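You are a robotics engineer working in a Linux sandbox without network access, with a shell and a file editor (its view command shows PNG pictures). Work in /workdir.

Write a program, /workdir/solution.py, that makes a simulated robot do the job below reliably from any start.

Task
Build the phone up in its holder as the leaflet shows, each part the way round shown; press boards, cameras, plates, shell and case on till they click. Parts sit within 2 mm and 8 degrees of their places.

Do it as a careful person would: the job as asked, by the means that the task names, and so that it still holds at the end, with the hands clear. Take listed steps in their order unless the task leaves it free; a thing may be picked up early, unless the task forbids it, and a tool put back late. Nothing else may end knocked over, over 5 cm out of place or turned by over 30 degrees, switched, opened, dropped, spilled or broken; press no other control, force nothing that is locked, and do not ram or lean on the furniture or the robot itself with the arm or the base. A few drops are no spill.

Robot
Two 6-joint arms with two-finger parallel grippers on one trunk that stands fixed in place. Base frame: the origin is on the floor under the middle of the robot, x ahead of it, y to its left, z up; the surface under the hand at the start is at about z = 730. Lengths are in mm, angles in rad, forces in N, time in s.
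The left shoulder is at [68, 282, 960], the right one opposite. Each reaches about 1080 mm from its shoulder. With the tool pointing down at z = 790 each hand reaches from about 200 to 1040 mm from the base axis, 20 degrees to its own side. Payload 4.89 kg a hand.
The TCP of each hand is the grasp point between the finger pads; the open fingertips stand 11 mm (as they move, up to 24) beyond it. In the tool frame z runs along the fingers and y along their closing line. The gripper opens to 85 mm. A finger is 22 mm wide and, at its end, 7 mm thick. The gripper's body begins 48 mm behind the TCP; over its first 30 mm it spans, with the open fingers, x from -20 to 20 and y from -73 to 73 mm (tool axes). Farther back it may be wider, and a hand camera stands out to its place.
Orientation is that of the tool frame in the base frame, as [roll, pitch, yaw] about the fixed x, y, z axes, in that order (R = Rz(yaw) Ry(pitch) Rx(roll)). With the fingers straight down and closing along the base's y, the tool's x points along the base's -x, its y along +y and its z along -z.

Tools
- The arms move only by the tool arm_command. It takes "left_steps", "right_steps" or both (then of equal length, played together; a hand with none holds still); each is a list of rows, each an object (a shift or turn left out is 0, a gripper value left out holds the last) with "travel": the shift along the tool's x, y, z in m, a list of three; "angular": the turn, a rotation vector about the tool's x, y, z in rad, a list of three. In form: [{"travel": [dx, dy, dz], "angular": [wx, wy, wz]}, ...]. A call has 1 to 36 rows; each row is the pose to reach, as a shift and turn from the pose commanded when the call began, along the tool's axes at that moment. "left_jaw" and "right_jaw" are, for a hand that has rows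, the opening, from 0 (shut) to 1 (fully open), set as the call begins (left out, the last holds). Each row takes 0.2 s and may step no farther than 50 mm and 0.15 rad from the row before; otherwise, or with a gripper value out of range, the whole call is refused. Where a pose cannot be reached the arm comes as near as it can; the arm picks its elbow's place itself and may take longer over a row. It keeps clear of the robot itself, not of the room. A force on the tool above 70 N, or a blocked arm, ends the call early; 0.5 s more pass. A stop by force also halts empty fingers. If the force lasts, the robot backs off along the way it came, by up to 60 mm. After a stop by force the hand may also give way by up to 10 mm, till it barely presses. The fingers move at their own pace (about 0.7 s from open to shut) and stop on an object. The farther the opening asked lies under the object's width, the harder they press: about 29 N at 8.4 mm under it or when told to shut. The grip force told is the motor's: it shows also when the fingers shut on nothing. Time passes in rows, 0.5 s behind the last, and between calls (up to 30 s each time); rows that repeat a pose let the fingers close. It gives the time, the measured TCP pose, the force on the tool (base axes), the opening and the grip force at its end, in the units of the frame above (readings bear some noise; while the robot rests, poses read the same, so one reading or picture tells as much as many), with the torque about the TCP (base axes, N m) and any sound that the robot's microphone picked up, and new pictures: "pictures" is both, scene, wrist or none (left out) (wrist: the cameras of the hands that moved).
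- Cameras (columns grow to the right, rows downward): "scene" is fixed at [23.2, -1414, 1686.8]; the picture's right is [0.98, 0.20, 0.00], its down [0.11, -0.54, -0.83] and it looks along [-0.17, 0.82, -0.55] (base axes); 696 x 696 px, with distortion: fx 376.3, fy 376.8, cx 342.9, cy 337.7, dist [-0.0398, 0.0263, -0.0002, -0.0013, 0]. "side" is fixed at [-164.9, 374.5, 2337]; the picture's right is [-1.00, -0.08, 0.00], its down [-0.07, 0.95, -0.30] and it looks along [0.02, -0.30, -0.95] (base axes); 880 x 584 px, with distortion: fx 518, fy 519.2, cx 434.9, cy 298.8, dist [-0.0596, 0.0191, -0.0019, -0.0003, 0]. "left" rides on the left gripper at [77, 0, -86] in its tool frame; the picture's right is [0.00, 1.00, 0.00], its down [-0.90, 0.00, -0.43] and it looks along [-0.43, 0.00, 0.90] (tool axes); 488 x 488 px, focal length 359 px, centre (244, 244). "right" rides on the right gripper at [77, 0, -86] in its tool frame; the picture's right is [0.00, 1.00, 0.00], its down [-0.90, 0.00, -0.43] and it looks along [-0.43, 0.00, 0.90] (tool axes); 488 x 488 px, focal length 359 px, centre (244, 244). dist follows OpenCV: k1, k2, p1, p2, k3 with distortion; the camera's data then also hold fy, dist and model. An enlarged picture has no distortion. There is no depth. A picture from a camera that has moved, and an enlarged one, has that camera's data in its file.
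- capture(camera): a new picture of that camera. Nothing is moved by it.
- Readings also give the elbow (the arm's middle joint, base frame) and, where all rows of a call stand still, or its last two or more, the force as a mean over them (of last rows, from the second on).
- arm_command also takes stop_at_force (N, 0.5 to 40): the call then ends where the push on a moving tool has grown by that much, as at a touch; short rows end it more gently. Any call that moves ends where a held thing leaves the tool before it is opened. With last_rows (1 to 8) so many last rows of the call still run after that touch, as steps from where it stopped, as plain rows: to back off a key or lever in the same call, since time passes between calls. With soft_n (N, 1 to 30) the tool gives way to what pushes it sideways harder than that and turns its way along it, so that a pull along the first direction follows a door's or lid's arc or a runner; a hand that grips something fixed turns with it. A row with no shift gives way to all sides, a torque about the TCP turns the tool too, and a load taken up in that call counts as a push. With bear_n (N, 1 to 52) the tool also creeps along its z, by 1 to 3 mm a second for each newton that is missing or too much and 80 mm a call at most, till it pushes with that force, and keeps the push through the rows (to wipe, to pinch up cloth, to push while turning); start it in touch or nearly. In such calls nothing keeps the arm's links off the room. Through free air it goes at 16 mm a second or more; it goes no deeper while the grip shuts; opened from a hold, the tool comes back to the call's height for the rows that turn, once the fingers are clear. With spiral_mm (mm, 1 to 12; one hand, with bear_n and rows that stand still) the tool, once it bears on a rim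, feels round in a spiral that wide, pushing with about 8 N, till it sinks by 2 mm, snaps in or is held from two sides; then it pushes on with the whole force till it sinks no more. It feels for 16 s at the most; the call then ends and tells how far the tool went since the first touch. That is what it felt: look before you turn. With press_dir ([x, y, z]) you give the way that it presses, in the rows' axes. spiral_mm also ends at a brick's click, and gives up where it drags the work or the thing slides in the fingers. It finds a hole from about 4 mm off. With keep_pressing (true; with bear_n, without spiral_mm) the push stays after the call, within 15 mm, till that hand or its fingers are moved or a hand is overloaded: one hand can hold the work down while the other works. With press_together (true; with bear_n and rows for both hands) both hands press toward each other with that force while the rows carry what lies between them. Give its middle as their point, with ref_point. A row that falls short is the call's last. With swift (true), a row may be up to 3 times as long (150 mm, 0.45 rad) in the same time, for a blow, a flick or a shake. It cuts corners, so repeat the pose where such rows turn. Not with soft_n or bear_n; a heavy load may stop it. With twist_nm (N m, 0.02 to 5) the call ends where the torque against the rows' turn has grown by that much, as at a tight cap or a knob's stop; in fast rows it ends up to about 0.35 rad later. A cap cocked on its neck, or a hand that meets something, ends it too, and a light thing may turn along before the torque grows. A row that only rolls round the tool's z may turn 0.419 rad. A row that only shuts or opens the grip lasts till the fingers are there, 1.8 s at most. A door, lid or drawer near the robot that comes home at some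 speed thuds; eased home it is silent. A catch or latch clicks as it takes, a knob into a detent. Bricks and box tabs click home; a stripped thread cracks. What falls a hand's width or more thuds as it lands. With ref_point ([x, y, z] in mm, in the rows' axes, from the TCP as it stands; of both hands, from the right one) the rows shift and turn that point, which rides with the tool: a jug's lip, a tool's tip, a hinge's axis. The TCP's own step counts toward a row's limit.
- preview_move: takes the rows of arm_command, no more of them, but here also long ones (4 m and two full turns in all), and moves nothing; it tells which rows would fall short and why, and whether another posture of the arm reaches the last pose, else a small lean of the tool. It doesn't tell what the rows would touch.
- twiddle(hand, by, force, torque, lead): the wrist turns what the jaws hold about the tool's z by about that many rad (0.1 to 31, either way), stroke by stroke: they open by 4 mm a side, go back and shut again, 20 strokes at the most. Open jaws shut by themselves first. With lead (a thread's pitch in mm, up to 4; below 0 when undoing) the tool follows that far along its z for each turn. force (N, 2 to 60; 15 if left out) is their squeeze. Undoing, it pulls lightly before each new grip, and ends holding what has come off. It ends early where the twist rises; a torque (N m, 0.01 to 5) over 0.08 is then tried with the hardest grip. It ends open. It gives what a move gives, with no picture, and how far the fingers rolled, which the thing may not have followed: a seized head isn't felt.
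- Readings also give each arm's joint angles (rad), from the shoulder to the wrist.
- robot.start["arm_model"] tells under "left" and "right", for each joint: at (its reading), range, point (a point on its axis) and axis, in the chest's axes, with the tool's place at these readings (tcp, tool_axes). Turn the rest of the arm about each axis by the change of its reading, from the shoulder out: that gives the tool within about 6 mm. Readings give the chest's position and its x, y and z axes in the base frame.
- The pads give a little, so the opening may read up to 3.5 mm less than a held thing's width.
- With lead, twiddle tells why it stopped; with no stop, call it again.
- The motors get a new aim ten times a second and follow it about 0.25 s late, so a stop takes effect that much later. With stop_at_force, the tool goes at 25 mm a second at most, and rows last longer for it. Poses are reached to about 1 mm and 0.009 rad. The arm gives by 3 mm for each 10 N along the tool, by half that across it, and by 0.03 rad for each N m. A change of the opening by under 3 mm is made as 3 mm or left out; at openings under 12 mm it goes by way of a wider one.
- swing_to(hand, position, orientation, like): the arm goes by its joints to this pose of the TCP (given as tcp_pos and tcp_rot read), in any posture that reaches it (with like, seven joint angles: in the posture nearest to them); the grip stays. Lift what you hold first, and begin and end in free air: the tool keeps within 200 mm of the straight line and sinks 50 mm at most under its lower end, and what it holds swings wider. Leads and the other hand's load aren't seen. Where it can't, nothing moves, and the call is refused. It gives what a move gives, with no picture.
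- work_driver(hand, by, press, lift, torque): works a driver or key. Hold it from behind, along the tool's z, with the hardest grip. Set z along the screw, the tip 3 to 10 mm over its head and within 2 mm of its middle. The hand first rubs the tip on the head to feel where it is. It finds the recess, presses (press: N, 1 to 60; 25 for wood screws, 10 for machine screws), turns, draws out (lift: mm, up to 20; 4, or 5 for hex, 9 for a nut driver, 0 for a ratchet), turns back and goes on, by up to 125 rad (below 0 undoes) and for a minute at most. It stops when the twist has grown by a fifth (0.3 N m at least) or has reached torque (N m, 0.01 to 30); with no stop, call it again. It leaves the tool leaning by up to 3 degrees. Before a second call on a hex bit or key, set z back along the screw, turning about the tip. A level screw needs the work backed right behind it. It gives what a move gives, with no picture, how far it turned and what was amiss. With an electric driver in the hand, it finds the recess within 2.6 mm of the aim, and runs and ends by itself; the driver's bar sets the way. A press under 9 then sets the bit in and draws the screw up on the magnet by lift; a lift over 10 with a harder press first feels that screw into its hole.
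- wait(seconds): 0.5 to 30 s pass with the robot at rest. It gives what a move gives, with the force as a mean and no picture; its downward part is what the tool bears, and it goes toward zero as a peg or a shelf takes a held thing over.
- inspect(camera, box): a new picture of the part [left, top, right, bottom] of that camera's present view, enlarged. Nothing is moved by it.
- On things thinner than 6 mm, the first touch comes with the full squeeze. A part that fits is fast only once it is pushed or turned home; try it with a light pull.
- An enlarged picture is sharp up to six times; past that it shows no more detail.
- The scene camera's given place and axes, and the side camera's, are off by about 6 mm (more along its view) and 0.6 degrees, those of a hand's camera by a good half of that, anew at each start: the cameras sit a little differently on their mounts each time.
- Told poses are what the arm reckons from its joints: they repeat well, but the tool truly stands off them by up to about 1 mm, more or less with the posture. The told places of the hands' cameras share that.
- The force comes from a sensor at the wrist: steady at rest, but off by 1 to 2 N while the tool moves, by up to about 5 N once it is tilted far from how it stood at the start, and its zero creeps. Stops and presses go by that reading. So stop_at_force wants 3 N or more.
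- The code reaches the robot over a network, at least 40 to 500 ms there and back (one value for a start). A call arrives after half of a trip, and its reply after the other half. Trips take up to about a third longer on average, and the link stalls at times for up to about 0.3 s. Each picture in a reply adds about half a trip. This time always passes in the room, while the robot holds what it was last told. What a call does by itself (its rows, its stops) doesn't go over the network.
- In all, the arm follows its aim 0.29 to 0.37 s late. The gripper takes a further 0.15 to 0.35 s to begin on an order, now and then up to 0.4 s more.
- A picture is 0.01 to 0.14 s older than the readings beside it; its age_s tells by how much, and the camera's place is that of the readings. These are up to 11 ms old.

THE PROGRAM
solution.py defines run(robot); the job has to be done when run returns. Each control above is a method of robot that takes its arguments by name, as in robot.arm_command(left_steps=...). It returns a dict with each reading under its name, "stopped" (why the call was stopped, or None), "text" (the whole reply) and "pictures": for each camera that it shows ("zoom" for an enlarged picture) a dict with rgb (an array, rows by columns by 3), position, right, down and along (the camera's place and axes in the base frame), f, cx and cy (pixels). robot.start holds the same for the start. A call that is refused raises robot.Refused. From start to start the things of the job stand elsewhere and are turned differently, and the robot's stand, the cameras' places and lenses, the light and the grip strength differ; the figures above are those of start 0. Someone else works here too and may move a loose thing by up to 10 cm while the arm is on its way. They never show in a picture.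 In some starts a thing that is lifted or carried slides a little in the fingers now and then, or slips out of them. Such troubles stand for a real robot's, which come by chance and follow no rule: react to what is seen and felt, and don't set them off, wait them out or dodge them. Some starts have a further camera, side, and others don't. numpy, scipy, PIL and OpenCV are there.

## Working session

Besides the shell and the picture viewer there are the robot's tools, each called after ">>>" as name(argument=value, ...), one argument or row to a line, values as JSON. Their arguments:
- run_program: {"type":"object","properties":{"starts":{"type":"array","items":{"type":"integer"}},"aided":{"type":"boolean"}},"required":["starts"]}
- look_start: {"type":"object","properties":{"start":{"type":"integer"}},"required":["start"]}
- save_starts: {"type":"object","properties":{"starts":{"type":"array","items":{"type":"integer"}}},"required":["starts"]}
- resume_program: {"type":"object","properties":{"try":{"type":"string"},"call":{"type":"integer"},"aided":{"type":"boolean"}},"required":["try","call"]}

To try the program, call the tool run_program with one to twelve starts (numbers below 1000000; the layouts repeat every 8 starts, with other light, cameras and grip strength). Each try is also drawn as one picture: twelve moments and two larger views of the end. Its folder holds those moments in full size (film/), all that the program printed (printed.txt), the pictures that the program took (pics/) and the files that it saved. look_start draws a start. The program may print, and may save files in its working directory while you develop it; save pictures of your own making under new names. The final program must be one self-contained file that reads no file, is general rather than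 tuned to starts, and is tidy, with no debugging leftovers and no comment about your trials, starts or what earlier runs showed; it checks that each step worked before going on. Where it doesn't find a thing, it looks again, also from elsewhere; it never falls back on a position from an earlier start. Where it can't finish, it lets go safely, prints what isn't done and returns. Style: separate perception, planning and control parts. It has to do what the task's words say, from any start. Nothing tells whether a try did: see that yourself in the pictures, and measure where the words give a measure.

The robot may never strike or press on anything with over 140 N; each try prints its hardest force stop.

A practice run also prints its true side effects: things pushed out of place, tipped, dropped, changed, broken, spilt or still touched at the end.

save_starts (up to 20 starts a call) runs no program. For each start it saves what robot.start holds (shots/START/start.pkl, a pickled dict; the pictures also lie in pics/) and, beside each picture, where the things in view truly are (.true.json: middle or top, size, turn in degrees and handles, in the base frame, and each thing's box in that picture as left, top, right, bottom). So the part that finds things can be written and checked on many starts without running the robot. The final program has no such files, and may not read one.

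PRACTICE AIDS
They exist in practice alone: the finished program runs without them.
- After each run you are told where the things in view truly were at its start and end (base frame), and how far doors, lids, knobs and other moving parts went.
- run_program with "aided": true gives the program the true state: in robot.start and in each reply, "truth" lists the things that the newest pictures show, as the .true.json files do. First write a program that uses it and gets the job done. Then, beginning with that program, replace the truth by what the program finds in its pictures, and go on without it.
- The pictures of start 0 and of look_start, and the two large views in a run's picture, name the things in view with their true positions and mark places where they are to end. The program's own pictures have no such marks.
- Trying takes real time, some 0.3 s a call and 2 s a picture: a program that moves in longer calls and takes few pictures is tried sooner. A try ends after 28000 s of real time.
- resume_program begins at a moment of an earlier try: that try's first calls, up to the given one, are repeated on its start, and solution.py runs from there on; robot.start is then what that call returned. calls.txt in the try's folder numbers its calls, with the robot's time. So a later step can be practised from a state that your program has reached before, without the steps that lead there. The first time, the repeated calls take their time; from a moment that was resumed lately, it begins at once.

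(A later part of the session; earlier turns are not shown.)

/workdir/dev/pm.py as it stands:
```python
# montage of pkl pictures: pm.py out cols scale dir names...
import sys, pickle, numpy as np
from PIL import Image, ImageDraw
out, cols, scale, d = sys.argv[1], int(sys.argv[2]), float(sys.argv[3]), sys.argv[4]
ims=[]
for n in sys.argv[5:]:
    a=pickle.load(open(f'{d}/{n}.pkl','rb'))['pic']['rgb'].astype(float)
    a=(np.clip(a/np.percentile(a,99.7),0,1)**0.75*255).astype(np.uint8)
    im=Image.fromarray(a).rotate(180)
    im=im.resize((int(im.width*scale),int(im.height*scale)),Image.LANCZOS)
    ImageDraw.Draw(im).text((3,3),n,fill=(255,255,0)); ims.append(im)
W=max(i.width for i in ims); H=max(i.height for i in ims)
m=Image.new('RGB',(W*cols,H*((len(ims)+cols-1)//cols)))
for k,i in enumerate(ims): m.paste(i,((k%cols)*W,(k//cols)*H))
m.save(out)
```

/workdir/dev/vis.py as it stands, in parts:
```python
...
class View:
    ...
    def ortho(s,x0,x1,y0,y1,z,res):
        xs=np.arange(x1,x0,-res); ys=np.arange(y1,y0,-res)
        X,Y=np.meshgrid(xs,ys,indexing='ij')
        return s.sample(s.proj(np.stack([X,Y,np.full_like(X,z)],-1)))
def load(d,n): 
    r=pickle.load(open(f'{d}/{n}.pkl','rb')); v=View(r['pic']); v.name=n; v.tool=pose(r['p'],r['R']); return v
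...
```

>>> run_program(
  starts=[8,9,10,11,12,13,14,15],
  aided=true,
)

```text
start 8: the program ran to its end; ended at 139 s after 107 calls; force stops 0; side effects: none; picture: runs/005_start8/film.png
truly, at the start (base frame, mm): earpiece middle [583.0, 247.0, 736.0], turned -97.0 degrees; loudspeaker middle [481.0, 217.0, 736.0], turned -92.0 degrees; lithium battery middle [630.0, -165.0, 743.0], turned -90.0 degrees; sim carrier middle [630.0, -250.0, 741.0], turned -90.0 degrees; main board middle [530.0, 195.0, 741.0], turned -90.0 degrees; board shield middle [602.0, 197.0, 739.0], turned -95.0 degrees; large camera middle [440.0, 195.0, 744.0], turned -90.0 degrees; small camera middle [530.0, 140.0, 743.0], turned -90.0 degrees; charging board middle [606.0, 156.0, 739.0], turned -92.0 degrees; antenna plate middle [530.0, 255.0, 741.0], turned -90.0 degrees; rear shell middle [440.0, -200.0, 743.0], turned -90.0 degrees; bumper case middle [536.0, -212.0, 745.0], turned -96.0 degrees; precision driver middle [662.0, 351.0, 795.0], turned -90.0 degrees; precision driver middle [626.0, 351.0, 795.0], turned -90.0 degrees; precision driver middle [662.0, 387.0, 795.0], turned -90.0 degrees; precision driver middle [626.0, 387.0, 795.0], turned -90.0 degrees
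truly, at the end (base frame, mm): vibration motor middle [440.0, 140.0, 743.0], turned -90.0 degrees; loudspeaker middle [481.0, 217.0, 736.0], turned -92.0 degrees; lithium battery middle [630.0, -165.0, 743.0], turned -90.0 degrees; sim carrier middle [630.0, -250.0, 741.0], turned -90.0 degrees; main board middle [530.0, 195.0, 741.0], turned -90.0 degrees; board shield middle [602.0, 197.0, 739.0], turned -95.0 degrees; large camera middle [440.0, 195.0, 744.0], turned -90.0 degrees; small camera middle [530.0, 140.0, 743.0], turned -90.0 degrees; charging board middle [606.0, 156.0, 739.0], turned -92.0 degrees; antenna plate middle [530.0, 255.0, 741.0], turned -90.0 degrees; rear shell middle [440.0, -200.0, 743.0], turned -90.0 degrees; bumper case middle [536.0, -212.0, 745.0], turned -96.0 degrees; precision driver middle [626.0, 351.0, 795.0], turned -90.0 degrees; precision driver middle [662.0, 351.0, 795.0], turned -90.0 degrees; precision driver middle [662.0, 387.0, 795.0], turned -90.0 degrees; bit ring middle [435.0, 405.0, 741.0], turned -90.0 degrees
settle [610.5   0.  972. ] [610.7718822    0.         972.50513357]
settle [610.5   0.  972. ]
settle [610.5   0.  972. ]
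settle [610.5   0.  972. ]

start 9: the program ran to its end; ended at 168 s after 107 calls; force stops 0; side effects: none; picture: runs/005_start9/film.png
truly, at the start (base frame, mm): vibration motor middle [440.0, 140.0, 743.0], turned -90.0 degrees; earpiece middle [579.0, 247.0, 736.0], turned -91.0 degrees; loudspeaker middle [476.0, 223.0, 736.0], turned -93.0 degrees; lithium battery middle [633.0, -168.0, 743.0], turned -86.0 degrees; sim carrier middle [618.0, -241.0, 738.0], turned -76.0 degrees; main board middle [530.0, 210.0, 740.0], turned -89.0 degrees; board shield middle [594.0, 203.0, 738.0], turned -105.0 degrees; large camera middle [440.0, 195.0, 744.0], turned -90.0 degrees; small camera middle [530.0, 140.0, 743.0], turned -90.0 degrees; charging board middle [621.0, 156.0, 739.0], turned -90.0 degrees; antenna plate middle [530.0, 255.0, 741.0], turned -90.0 degrees; rear shell middle [440.0, -200.0, 743.0], turned -90.0 degrees; bumper case middle [535.0, -200.0, 745.0], turned -90.0 degrees; precision driver middle [626.0, 351.0, 795.0], turned -90.0 degrees; precision driver middle [626.0, 387.0, 795.0], turned -90.0 degrees; precision driver middle [662.0, 351.0, 795.0], turned -90.0 degrees
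truly, at the end (base frame, mm): vibration motor middle [440.0, 140.0, 743.0], turned -90.0 degrees; earpiece middle [579.0, 247.0, 736.0], turned -91.0 degrees; loudspeaker middle [476.0, 223.0, 736.0], turned -93.0 degrees; lithium battery middle [633.0, -168.0, 743.0], turned -86.0 degrees; sim carrier middle [618.0, -241.0, 738.0], turned -76.0 degrees; main board middle [530.0, 210.0, 740.0], turned -89.0 degrees; board shield middle [594.0, 203.0, 738.0], turned -105.0 degrees; large camera middle [440.0, 195.0, 744.0], turned -90.0 degrees; small camera middle [530.0, 140.0, 743.0], turned -90.0 degrees; charging board middle [621.0, 156.0, 739.0], turned -90.0 degrees; antenna plate middle [530.0, 255.0, 741.0], turned -90.0 degrees; rear shell middle [440.0, -200.0, 743.0], turned -90.0 degrees; bumper case middle [535.0, -200.0, 745.0], turned -90.0 degrees; precision driver middle [626.0, 351.0, 795.0], turned -90.0 degrees; precision driver middle [626.0, 387.0, 795.0], turned -90.0 degrees; precision driver middle [662.0, 351.0, 795.0], turned -90.0 degrees
settle [610.7   0.  972.7] [610.7718822    0.         972.50513357]
settle [6.107e+02 1.000e-01 9.727e+02]
settle [6.107e+02 1.000e-01 9.727e+02]
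settle [6.107e+02 1.000e-01 9.727e+02]

start 10: the program ran to its end; ended at 116 s after 107 calls; force stops 0; side effects: none; picture: runs/005_start10/film.png
truly, at the start (base frame, mm): vibration motor middle [440.0, 140.0, 743.0], turned -90.0 degrees; earpiece middle [585.0, 151.0, 736.0], turned -110.0 degrees; loudspeaker middle [480.0, 189.0, 736.0], turned -81.0 degrees; lithium battery middle [630.0, -165.0, 743.0], turned -90.0 degrees; sim carrier middle [634.0, -238.0, 737.0], turned -104.0 degrees; main board middle [549.0, 197.0, 740.0], turned -84.0 degrees; board shield middle [620.0, 195.0, 741.0], turned -90.0 degrees; large camera middle [440.0, 195.0, 744.0], turned -90.0 degrees; small camera middle [530.0, 140.0, 743.0], turned -90.0 degrees; charging board middle [620.0, 140.0, 742.0], turned -90.0 degrees; antenna plate middle [549.0, 255.0, 741.0], turned -90.0 degrees; rear shell middle [440.0, -200.0, 743.0], turned -90.0 degrees; bumper case middle [535.0, -200.0, 745.0], turned -90.0 degrees; precision driver middle [626.0, 351.0, 795.0], turned -90.0 degrees; precision driver middle [662.0, 351.0, 795.0], turned -90.0 degrees; precision driver middle [626.0, 387.0, 795.0], turned -90.0 degrees
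truly, at the end (base frame, mm): vibration motor middle [440.0, 140.0, 743.0], turned -90.0 degrees; earpiece middle [585.0, 151.0, 736.0], turned -110.0 degrees; loudspeaker middle [480.0, 189.0, 736.0], turned -81.0 degrees; lithium battery middle [630.0, -165.0, 743.0], turned -90.0 degrees; sim carrier middle [634.0, -238.0, 737.0], turned -104.0 degrees; main board middle [549.0, 197.0, 740.0], turned -84.0 degrees; board shield middle [620.0, 195.0, 741.0], turned -90.0 degrees; large camera middle [440.0, 195.0, 744.0], turned -90.0 degrees; small camera middle [530.0, 140.0, 743.0], turned -90.0 degrees; charging board middle [620.0, 140.0, 742.0], turned -90.0 degrees; antenna plate middle [549.0, 255.0, 741.0], turned -90.0 degrees; rear shell middle [440.0, -200.0, 743.0], turned -90.0 degrees; bumper case middle [535.0, -200.0, 745.0], turned -90.0 degrees; precision driver middle [626.0, 351.0, 795.0], turned -90.0 degrees; precision driver middle [626.0, 387.0, 795.0], turned -90.0 degrees; precision driver middle [662.0, 351.0, 795.0], turned -90.0 degrees
settle [610.   0. 972.] [610.7718822    0.         972.50513357]
settle [ 6.101e+02 -1.000e-01  9.721e+02]
settle [ 6.101e+02 -1.000e-01  9.722e+02]
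settle [ 6.101e+02 -1.000e-01  9.722e+02]

start 11: the program ran to its end; ended at 136 s after 107 calls; force stops 0; side effects: none; picture: runs/005_start11/film.png
truly, at the start (base frame, mm): earpiece middle [620.0, 255.0, 743.0], turned -90.0 degrees; loudspeaker middle [434.0, 238.0, 736.0], turned -90.0 degrees; lithium battery middle [630.0, -165.0, 743.0], turned -90.0 degrees; sim carrier middle [632.0, -238.0, 737.0], turned -99.0 degrees; main board middle [530.0, 195.0, 741.0], turned -90.0 degrees; board shield middle [619.0, 206.0, 740.0], turned -86.0 degrees; large camera middle [440.0, 195.0, 744.0], turned -90.0 degrees; small camera middle [530.0, 140.0, 743.0], turned -90.0 degrees; charging board middle [579.0, 166.0, 735.0], turned -93.0 degrees; antenna plate middle [565.0, 255.0, 738.0], turned -90.0 degrees; rear shell middle [440.0, -200.0, 743.0], turned -90.0 degrees; bumper case middle [535.0, -200.0, 745.0], turned -90.0 degrees; precision driver middle [662.0, 351.0, 795.0], turned -90.0 degrees; precision driver middle [626.0, 351.0, 795.0], turned -90.0 degrees; precision driver middle [662.0, 387.0, 795.0], turned -90.0 degrees; precision driver middle [626.0, 387.0, 795.0], turned -90.0 degrees
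truly, at the end (base frame, mm): vibration motor middle [440.0, 140.0, 743.0], turned -90.0 degrees; earpiece middle [620.0, 255.0, 743.0], turned -90.0 degrees; loudspeaker middle [434.0, 238.0, 736.0], turned -90.0 degrees; lithium battery middle [630.0, -165.0, 743.0], turned -90.0 degrees; sim carrier middle [632.0, -238.0, 737.0], turned -99.0 degrees; main board middle [530.0, 195.0, 741.0], turned -90.0 degrees; board shield middle [619.0, 206.0, 740.0], turned -86.0 degrees; large camera middle [440.0, 195.0, 744.0], turned -90.0 degrees; small camera middle [530.0, 140.0, 743.0], turned -90.0 degrees; charging board middle [579.0, 166.0, 735.0], turned -93.0 degrees; antenna plate middle [565.0, 255.0, 738.0], turned -90.0 degrees; rear shell middle [440.0, -200.0, 743.0], turned -90.0 degrees; bumper case middle [535.0, -200.0, 745.0], turned -90.0 degrees; precision driver middle [626.0, 351.0, 795.0], turned -90.0 degrees; precision driver middle [626.0, 387.0, 795.0], turned -90.0 degrees; precision driver middle [662.0, 351.0, 795.0], turned -90.0 degrees
settle [ 6.106e+02 -3.000e-01  9.719e+02] [610.7718822    0.         972.50513357]
settle [ 6.106e+02 -2.000e-01  9.719e+02]
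settle [ 6.106e+02 -2.000e-01  9.719e+02]
settle [ 6.106e+02 -2.000e-01  9.719e+02]

start 12: the program ran to its end; ended at 146 s after 107 calls; force stops 0; side effects: none; picture: runs/005_start12/film.png
truly, at the start (base frame, mm): earpiece middle [595.0, 258.0, 736.0], turned -86.0 degrees; loudspeaker middle [461.0, 239.0, 736.0], turned -93.0 degrees; lithium battery middle [630.0, -165.0, 743.0], turned -90.0 degrees; sim carrier middle [620.0, -251.0, 740.0], turned -85.0 degrees; main board middle [530.0, 195.0, 741.0], turned -90.0 degrees; board shield middle [616.0, 217.0, 738.0], turned -79.0 degrees; small camera middle [617.0, 141.0, 743.0], turned -95.0 degrees; charging board middle [581.0, 160.0, 735.0], turned -64.0 degrees; antenna plate middle [531.0, 239.0, 738.0], turned -100.0 degrees; rear shell middle [440.0, -200.0, 743.0], turned -90.0 degrees; bumper case middle [535.0, -200.0, 745.0], turned -90.0 degrees; precision driver middle [662.0, 351.0, 795.0], turned -90.0 degrees; precision driver middle [626.0, 351.0, 795.0], turned -90.0 degrees; precision driver middle [662.0, 387.0, 795.0], turned -90.0 degrees; precision driver middle [626.0, 387.0, 795.0], turned -90.0 degrees; precision driver middle [662.0, 423.0, 795.0], turned -90.0 degrees
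truly, at the end (base frame, mm): vibration motor middle [440.0, 140.0, 743.0], turned -90.0 degrees; loudspeaker middle [461.0, 239.0, 736.0], turned -93.0 degrees; lithium battery middle [630.0, -165.0, 743.0], turned -90.0 degrees; sim carrier middle [620.0, -251.0, 740.0], turned -85.0 degrees; main board middle [530.0, 195.0, 741.0], turned -90.0 degrees; board shield middle [616.0, 217.0, 738.0], turned -79.0 degrees; large camera middle [440.0, 195.0, 744.0], turned -90.0 degrees; small camera middle [617.0, 141.0, 743.0], turned -95.0 degrees; charging board middle [581.0, 160.0, 735.0], turned -64.0 degrees; antenna plate middle [531.0, 239.0, 738.0], turned -100.0 degrees; rear shell middle [440.0, -200.0, 743.0], turned -90.0 degrees; bumper case middle [535.0, -200.0, 745.0], turned -90.0 degrees; precision driver middle [626.0, 351.0, 795.0], turned -90.0 degrees; precision driver middle [626.0, 387.0, 795.0], turned -90.0 degrees; precision driver middle [662.0, 351.0, 795.0], turned -90.0 degrees; precision driver middle [626.0, 423.0, 795.0], turned -90.0 degrees
settle [ 6.107e+02 -2.000e-01  9.722e+02] [610.7718822    0.         972.50513357]
settle [ 6.107e+02 -2.000e-01  9.722e+02]
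settle [ 6.107e+02 -2.000e-01  9.722e+02]
settle [ 6.107e+02 -2.000e-01  9.722e+02]

start 13: the program ran to its end; ended at 117 s after 107 calls; force stops 0; side effects: none; picture: runs/005_start13/film.png
truly, at the start (base frame, mm): earpiece middle [607.0, 250.0, 738.0], turned -61.0 degrees; loudspeaker middle [475.0, 192.0, 736.0], turned -97.0 degrees; lithium battery middle [630.0, -165.0, 743.0], turned -90.0 degrees; sim carrier middle [630.0, -250.0, 741.0], turned -90.0 degrees; main board middle [530.0, 177.0, 739.0], turned -91.0 degrees; board shield middle [620.0, 179.0, 738.0], turned -94.0 degrees; large camera middle [440.0, 195.0, 744.0], turned -90.0 degrees; small camera middle [530.0, 140.0, 743.0], turned -90.0 degrees; charging board middle [620.0, 140.0, 742.0], turned -90.0 degrees; antenna plate middle [530.0, 255.0, 741.0], turned -90.0 degrees; rear shell middle [440.0, -200.0, 743.0], turned -90.0 degrees; bumper case middle [535.0, -200.0, 745.0], turned -90.0 degrees; precision driver middle [626.0, 351.0, 795.0], turned -90.0 degrees; precision driver middle [626.0, 387.0, 795.0], turned -90.0 degrees; precision driver middle [662.0, 351.0, 795.0], turned -90.0 degrees; precision driver middle [662.0, 387.0, 795.0], turned -90.0 degrees
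truly, at the end (base frame, mm): vibration motor middle [440.0, 140.0, 743.0], turned -90.0 degrees; earpiece middle [607.0, 250.0, 738.0], turned -61.0 degrees; loudspeaker middle [475.0, 192.0, 736.0], turned -97.0 degrees; lithium battery middle [630.0, -165.0, 743.0], turned -90.0 degrees; sim carrier middle [630.0, -250.0, 741.0], turned -90.0 degrees; main board middle [530.0, 177.0, 739.0], turned -91.0 degrees; board shield middle [620.0, 179.0, 738.0], turned -94.0 degrees; large camera middle [440.0, 195.0, 744.0], turned -90.0 degrees; small camera middle [530.0, 140.0, 743.0], turned -90.0 degrees; charging board middle [620.0, 140.0, 742.0], turned -90.0 degrees; antenna plate middle [530.0, 255.0, 741.0], turned -90.0 degrees; rear shell middle [440.0, -200.0, 743.0], turned -90.0 degrees; bumper case middle [535.0, -200.0, 745.0], turned -90.0 degrees; precision driver middle [626.0, 351.0, 795.0], turned -90.0 degrees; precision driver middle [626.0, 387.0, 795.0], turned -90.0 degrees; precision driver middle [662.0, 351.0, 795.0], turned -90.0 degrees
settle [ 6.110e+02 -4.000e-01  9.719e+02] [610.7718822    0.         972.50513357]
settle [6.110e+02 1.000e-01 9.721e+02]
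settle [6.11e+02 1.00e-01 9.72e+02]
settle [6.11e+02 1.00e-01 9.72e+02]

start 14: the program ran to its end; ended at 121 s after 107 calls; force stops 0; side effects: none; picture: runs/005_start14/film.png
truly, at the start (base frame, mm): vibration motor middle [440.0, 140.0, 743.0], turned -90.0 degrees; earpiece middle [622.0, 241.0, 736.0], turned 91.0 degrees; loudspeaker middle [445.0, 238.0, 736.0], turned -91.0 degrees; lithium battery middle [630.0, -165.0, 743.0], turned -90.0 degrees; sim carrier middle [632.0, -249.0, 741.0], turned -95.0 degrees; main board middle [540.0, 194.0, 741.0], turned -91.0 degrees; board shield middle [613.0, 195.0, 741.0], turned -91.0 degrees; large camera middle [440.0, 195.0, 744.0], turned -90.0 degrees; small camera middle [530.0, 140.0, 743.0], turned -90.0 degrees; charging board middle [620.0, 140.0, 742.0], turned -90.0 degrees; antenna plate middle [530.0, 255.0, 741.0], turned -90.0 degrees; rear shell middle [440.0, -200.0, 743.0], turned -90.0 degrees; bumper case middle [528.0, -204.0, 745.0], turned -86.0 degrees; precision driver middle [626.0, 351.0, 795.0], turned -90.0 degrees; precision driver middle [662.0, 351.0, 795.0], turned -90.0 degrees; precision driver middle [626.0, 387.0, 795.0], turned -90.0 degrees
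truly, at the end (base frame, mm): vibration motor middle [440.0, 140.0, 743.0], turned -90.0 degrees; earpiece middle [622.0, 241.0, 736.0], turned 91.0 degrees; loudspeaker middle [445.0, 238.0, 736.0], turned -91.0 degrees; lithium battery middle [630.0, -165.0, 743.0], turned -90.0 degrees; sim carrier middle [632.0, -249.0, 741.0], turned -95.0 degrees; main board middle [540.0, 194.0, 741.0], turned -91.0 degrees; board shield middle [613.0, 195.0, 741.0], turned -91.0 degrees; large camera middle [440.0, 195.0, 744.0], turned -90.0 degrees; small camera middle [530.0, 140.0, 743.0], turned -90.0 degrees; charging board middle [620.0, 140.0, 742.0], turned -90.0 degrees; antenna plate middle [530.0, 255.0, 741.0], turned -90.0 degrees; rear shell middle [440.0, -200.0, 743.0], turned -90.0 degrees; bumper case middle [528.0, -204.0, 745.0], turned -86.0 degrees; precision driver middle [626.0, 351.0, 795.0], turned -90.0 degrees; precision driver middle [626.0, 387.0, 795.0], turned -90.0 degrees; precision driver middle [662.0, 351.0, 795.0], turned -90.0 degrees
settle [ 6.098e+02 -1.000e-01  9.723e+02] [610.7718822    0.         972.50513357]
settle [6.099e+02 2.000e-01 9.726e+02]
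settle [6.099e+02 2.000e-01 9.725e+02]
settle [6.099e+02 2.000e-01 9.725e+02]

start 15: the program ran to its end; ended at 140 s after 107 calls; force stops 0; side effects: none; picture: runs/005_start15/film.png
truly, at the start (base frame, mm): earpiece middle [631.0, 241.0, 736.0], turned -119.0 degrees; lithium battery middle [630.0, -165.0, 743.0], turned -90.0 degrees; sim carrier middle [636.0, -251.0, 741.0], turned -93.0 degrees; main board middle [529.0, 195.0, 741.0], turned -88.0 degrees; board shield middle [618.0, 197.0, 741.0], turned -87.0 degrees; charging board middle [578.0, 149.0, 735.0], turned -80.0 degrees; antenna plate middle [530.0, 255.0, 741.0], turned -90.0 degrees; rear shell middle [440.0, -200.0, 743.0], turned -90.0 degrees; bumper case middle [541.0, -203.0, 745.0], turned -93.0 degrees; precision driver middle [662.0, 351.0, 795.0], turned -90.0 degrees; precision driver middle [626.0, 351.0, 795.0], turned -90.0 degrees; precision driver middle [662.0, 387.0, 795.0], turned -90.0 degrees; precision driver middle [626.0, 387.0, 795.0], turned -90.0 degrees; precision driver middle [662.0, 423.0, 795.0], turned -90.0 degrees; precision driver middle [626.0, 423.0, 795.0], turned -90.0 degrees; precision driver middle [626.0, 459.0, 795.0], turned -90.0 degrees
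truly, at the end (base frame, mm): vibration motor middle [440.0, 140.0, 743.0], turned -90.0 degrees; earpiece middle [631.0, 241.0, 736.0], turned -119.0 degrees; loudspeaker middle [477.0, 224.0, 736.0], turned -88.0 degrees; lithium battery middle [630.0, -165.0, 743.0], turned -90.0 degrees; sim carrier middle [636.0, -251.0, 741.0], turned -93.0 degrees; main board middle [529.0, 195.0, 741.0], turned -88.0 degrees; board shield middle [618.0, 197.0, 741.0], turned -87.0 degrees; large camera middle [440.0, 195.0, 744.0], turned -90.0 degrees; small camera middle [530.0, 140.0, 743.0], turned -90.0 degrees; charging board middle [578.0, 149.0, 735.0], turned -80.0 degrees; antenna plate middle [530.0, 255.0, 741.0], turned -90.0 degrees; rear shell middle [440.0, -200.0, 743.0], turned -90.0 degrees; bumper case middle [541.0, -203.0, 745.0], turned -93.0 degrees; precision driver middle [626.0, 351.0, 795.0], turned -90.0 degrees; precision driver middle [626.0, 387.0, 795.0], turned -90.0 degrees; precision driver middle [662.0, 351.0, 795.0], turned -90.0 degrees
settle [610.1  -0.  972.7] [610.7718822    0.         972.50513357]
settle [6.101e+02 2.000e-01 9.727e+02]
settle [6.101e+02 2.000e-01 9.727e+02]
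settle [6.101e+02 2.000e-01 9.727e+02]
```

```bash
cd /workdir; ls runs; cat runs/*_start9/printed.txt
```

```text
002_start0
003_start0
004_start3
005_start10
005_start11
005_start12
005_start13
005_start14
005_start15
005_start8
005_start9
settle [610.7   0.  972.7] [610.7718822    0.         972.50513357]
settle [6.107e+02 1.000e-01 9.727e+02]
settle [6.107e+02 1.000e-01 9.727e+02]
settle [6.107e+02 1.000e-01 9.727e+02]
```

```bash
cd /workdir; python3 dev/pm.py pics/a.png 4 1 runs $(for s in 8 9 10 11 12 13 14 15; do echo 005_start$s/ltray; done)
```

```text
(no output)
```

View /workdir/pics/a.png

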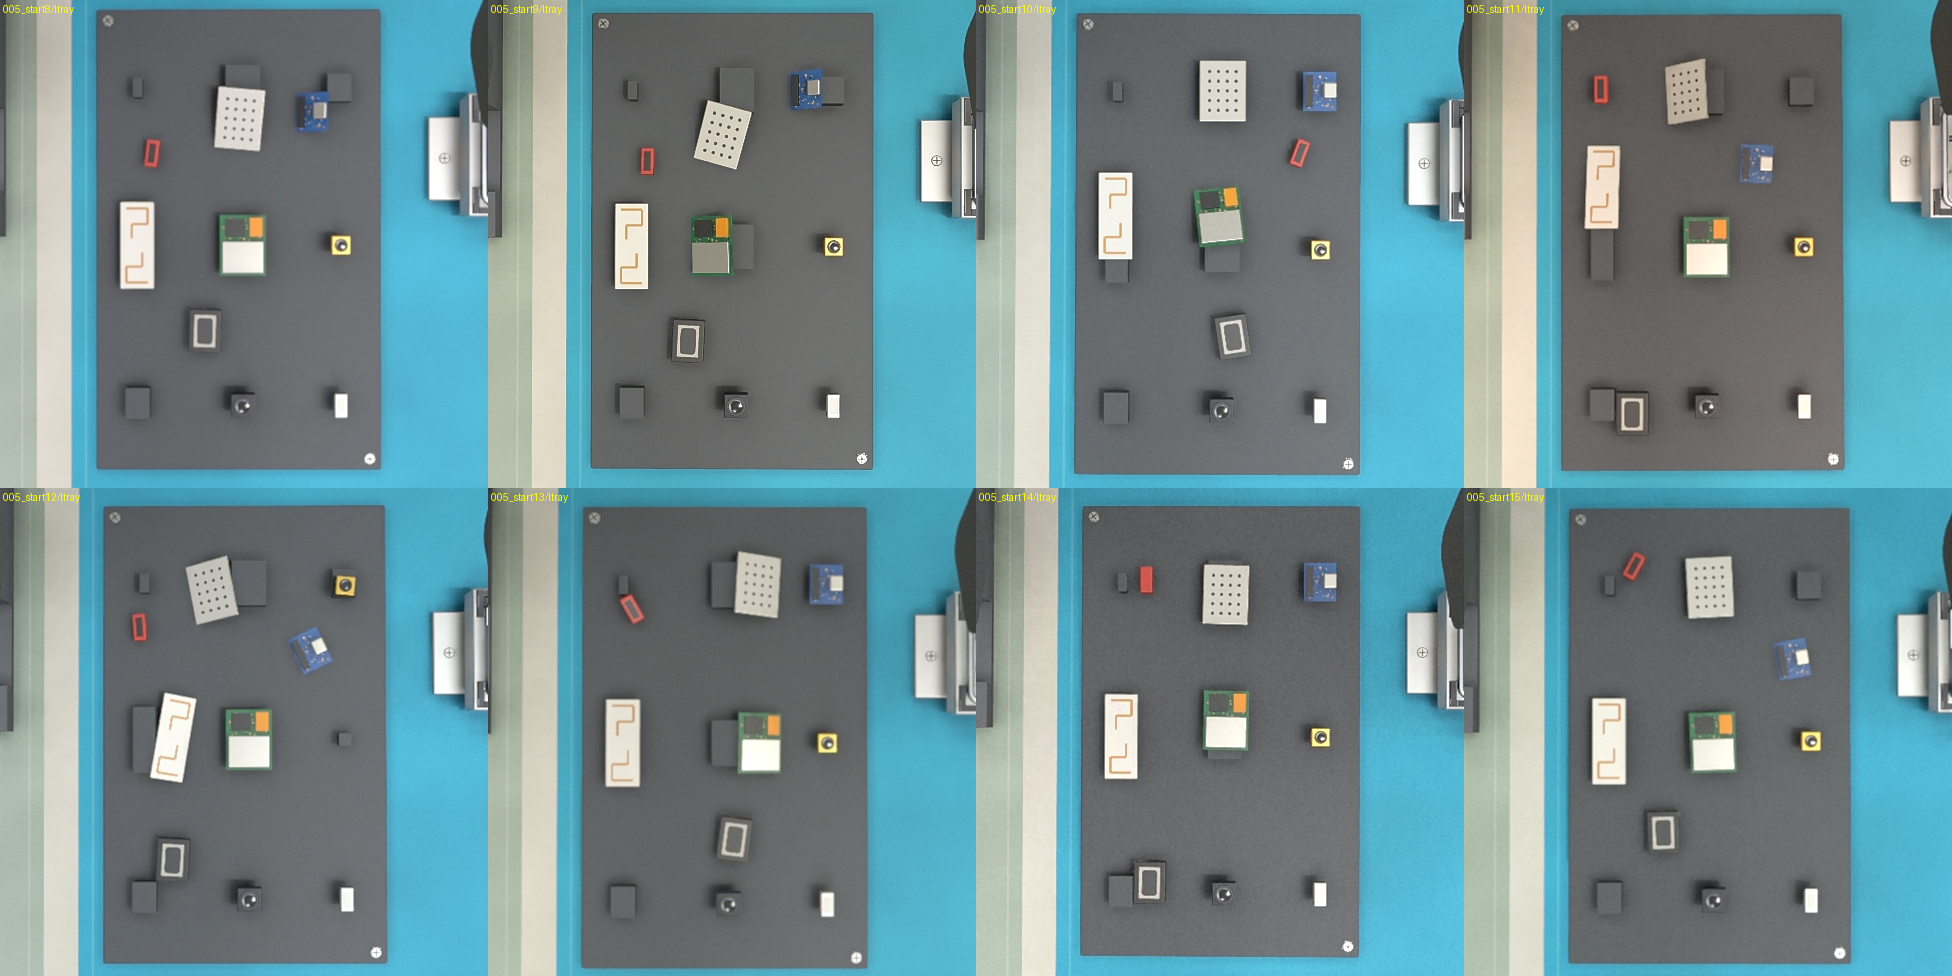

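```bash
cd /workdir; python3 - <<'EOF'
import pickle, numpy as np
from PIL import Image
rows=[('vibration_motor',150),('large_camera',160),('small_camera',130),('earpiece',150),('charging_board',200)]
m=Image.new('RGB',(300*6,300*5))
for i,(n,h) in enumerate(rows):
    for j,(s,k) in enumerate([(9,0),(9,1),(9,2),(13,1),(14,1),(11,2)]):
        a=pickle.load(open(f'runs/005_start{s}/{n}{k}.pkl','rb'))['pic']['rgb'][244-h:244+h,244-h:244+h]
        m.paste(Image.fromarray(a).rotate(180).resize((300,300),Image.LANCZOS),(j*300,i*300))
m.save('pics/a.png')
EOF
```

```text
(no output)
```

View /workdir/pics/a.png

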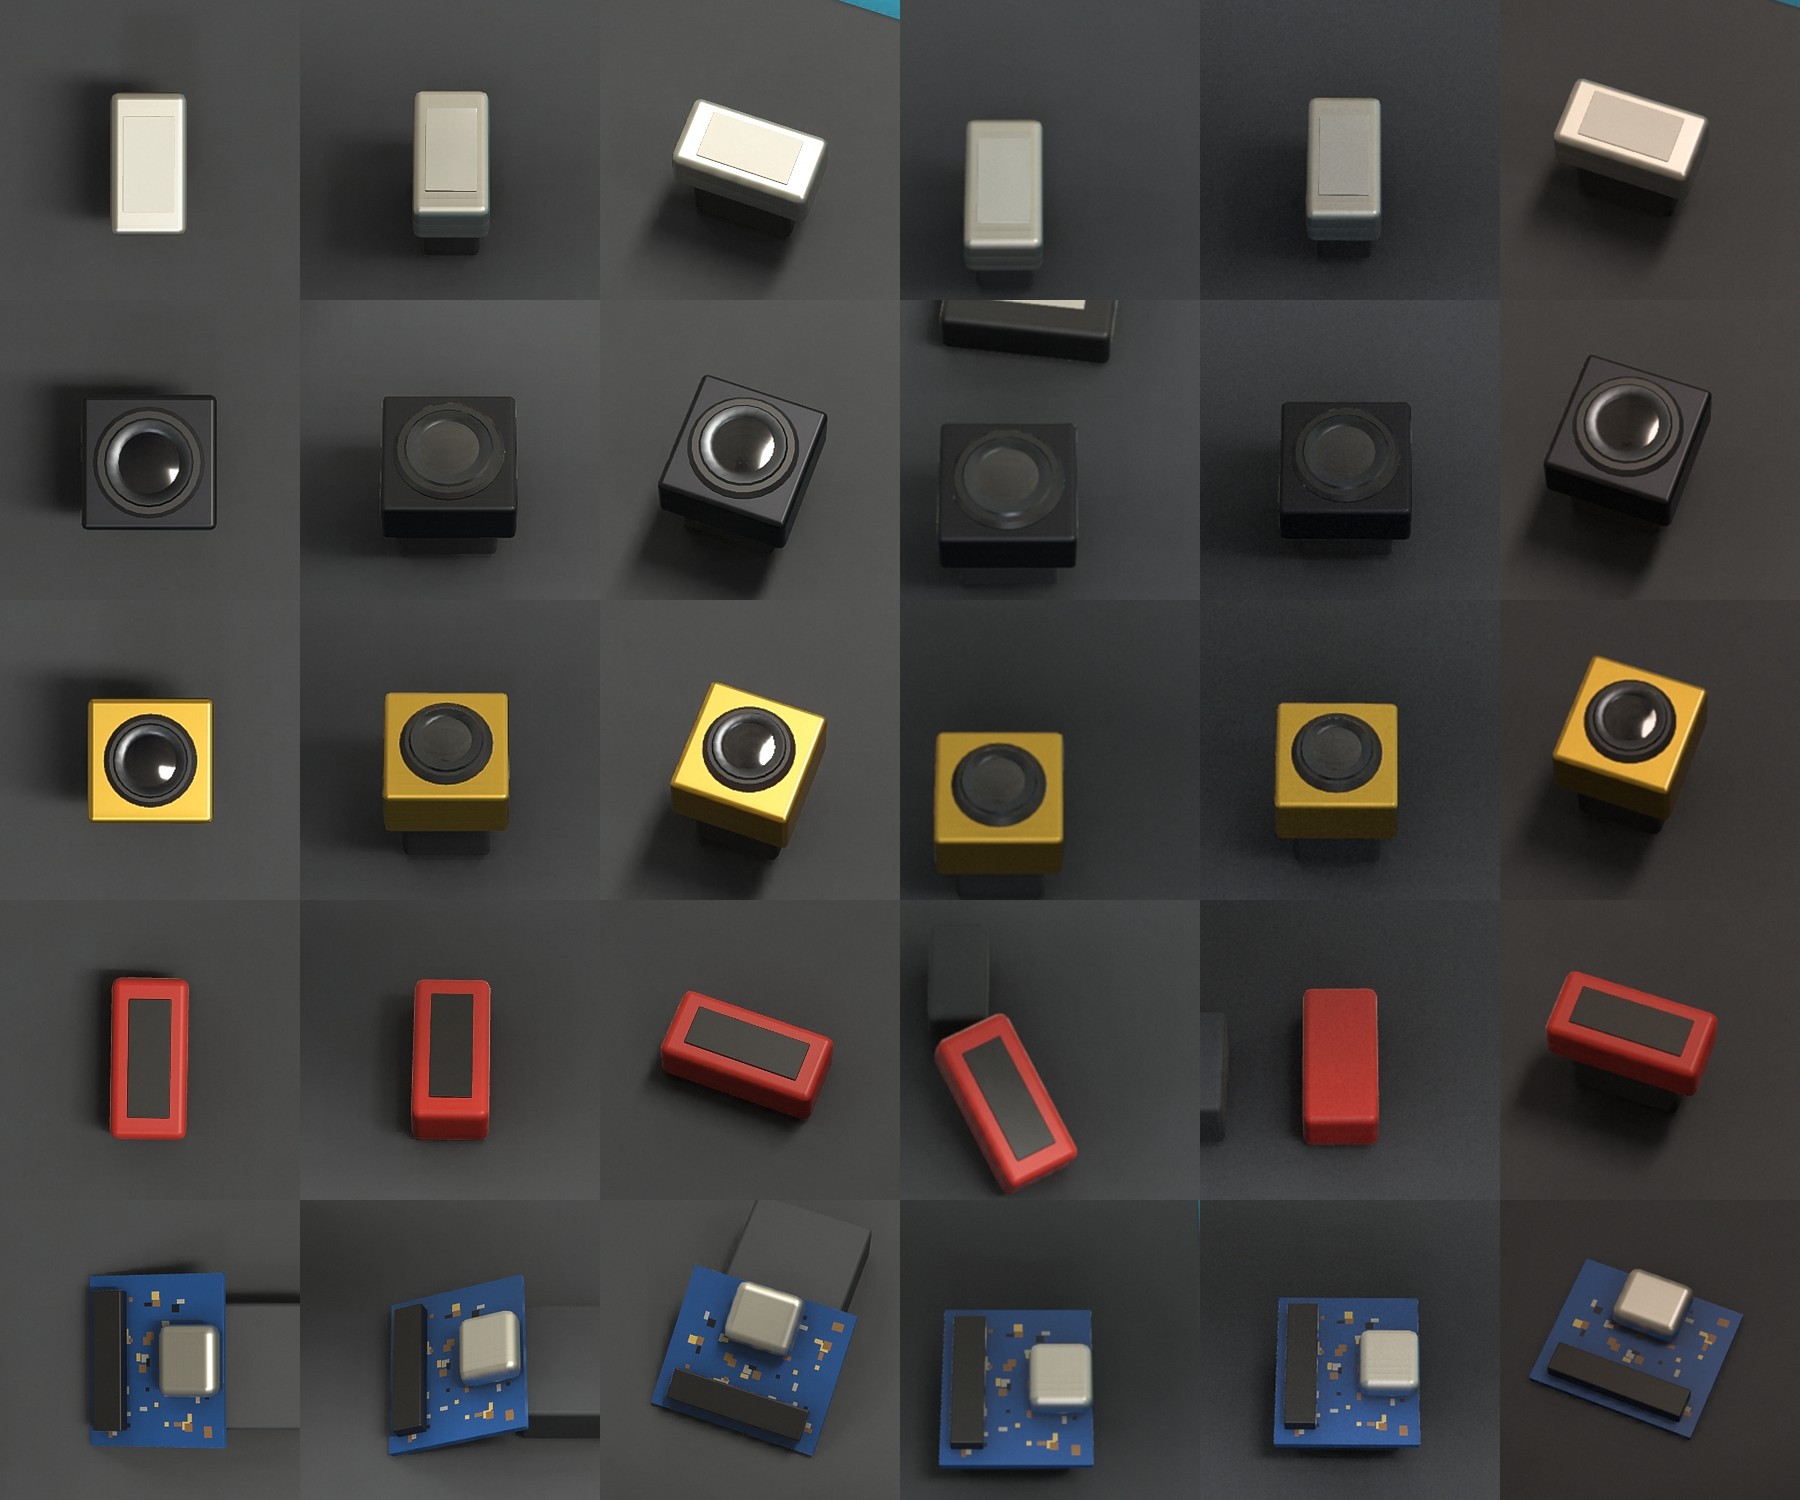

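```bash
mkdir -p /workdir/dev/src; cd /workdir/dev; python3 - <<'EOF'
from vis import *
from PIL import Image, ImageDraw
def grid(d,n,c,z,hx,hy,res,step):
    v=load(d,n); im=v.ortho(c[0]-hx,c[0]+hx,c[1]-hy,c[1]+hy,z,res)
    im=Image.fromarray((np.clip(im/np.percentile(im,99.5),0,1)**.7*255).astype(np.uint8)); dr=ImageDraw.Draw(im)
    for y in range(-int(hy//step)*step,int(hy)+1,step):
        dr.text(((hy-y)/res-5,0),str(y),fill='red')
        for x in range(-int(hx//step)*step,int(hx)+1,step):
            u,w=(hy-y)/res,(hx-x)/res; dr.ellipse([u-1,w-1,u+1,w+1],fill='red'); dr.text((0,w-5),str(x),fill='red')
    return im
d='../runs/005_start8'
m=Image.new('RGB',(1650,1150))
m.paste(grid(d,'rear_shell0',(440,-200),746,36,72,.15,10),(0,0))
m.paste(grid('../runs/005_start9','bumper_case0',(535,-200),751,36,72,.15,10),(0,490))
m.paste(grid(d,'lithium_battery0',(630,-165),746,31,37,.11,5),(970,0))
m.paste(grid(d,'sim_carrier0',(630,-250),742,16,12,.06,2),(970,580))
m.save('../pics/a.png')
EOF
```

```text
(no output)
```

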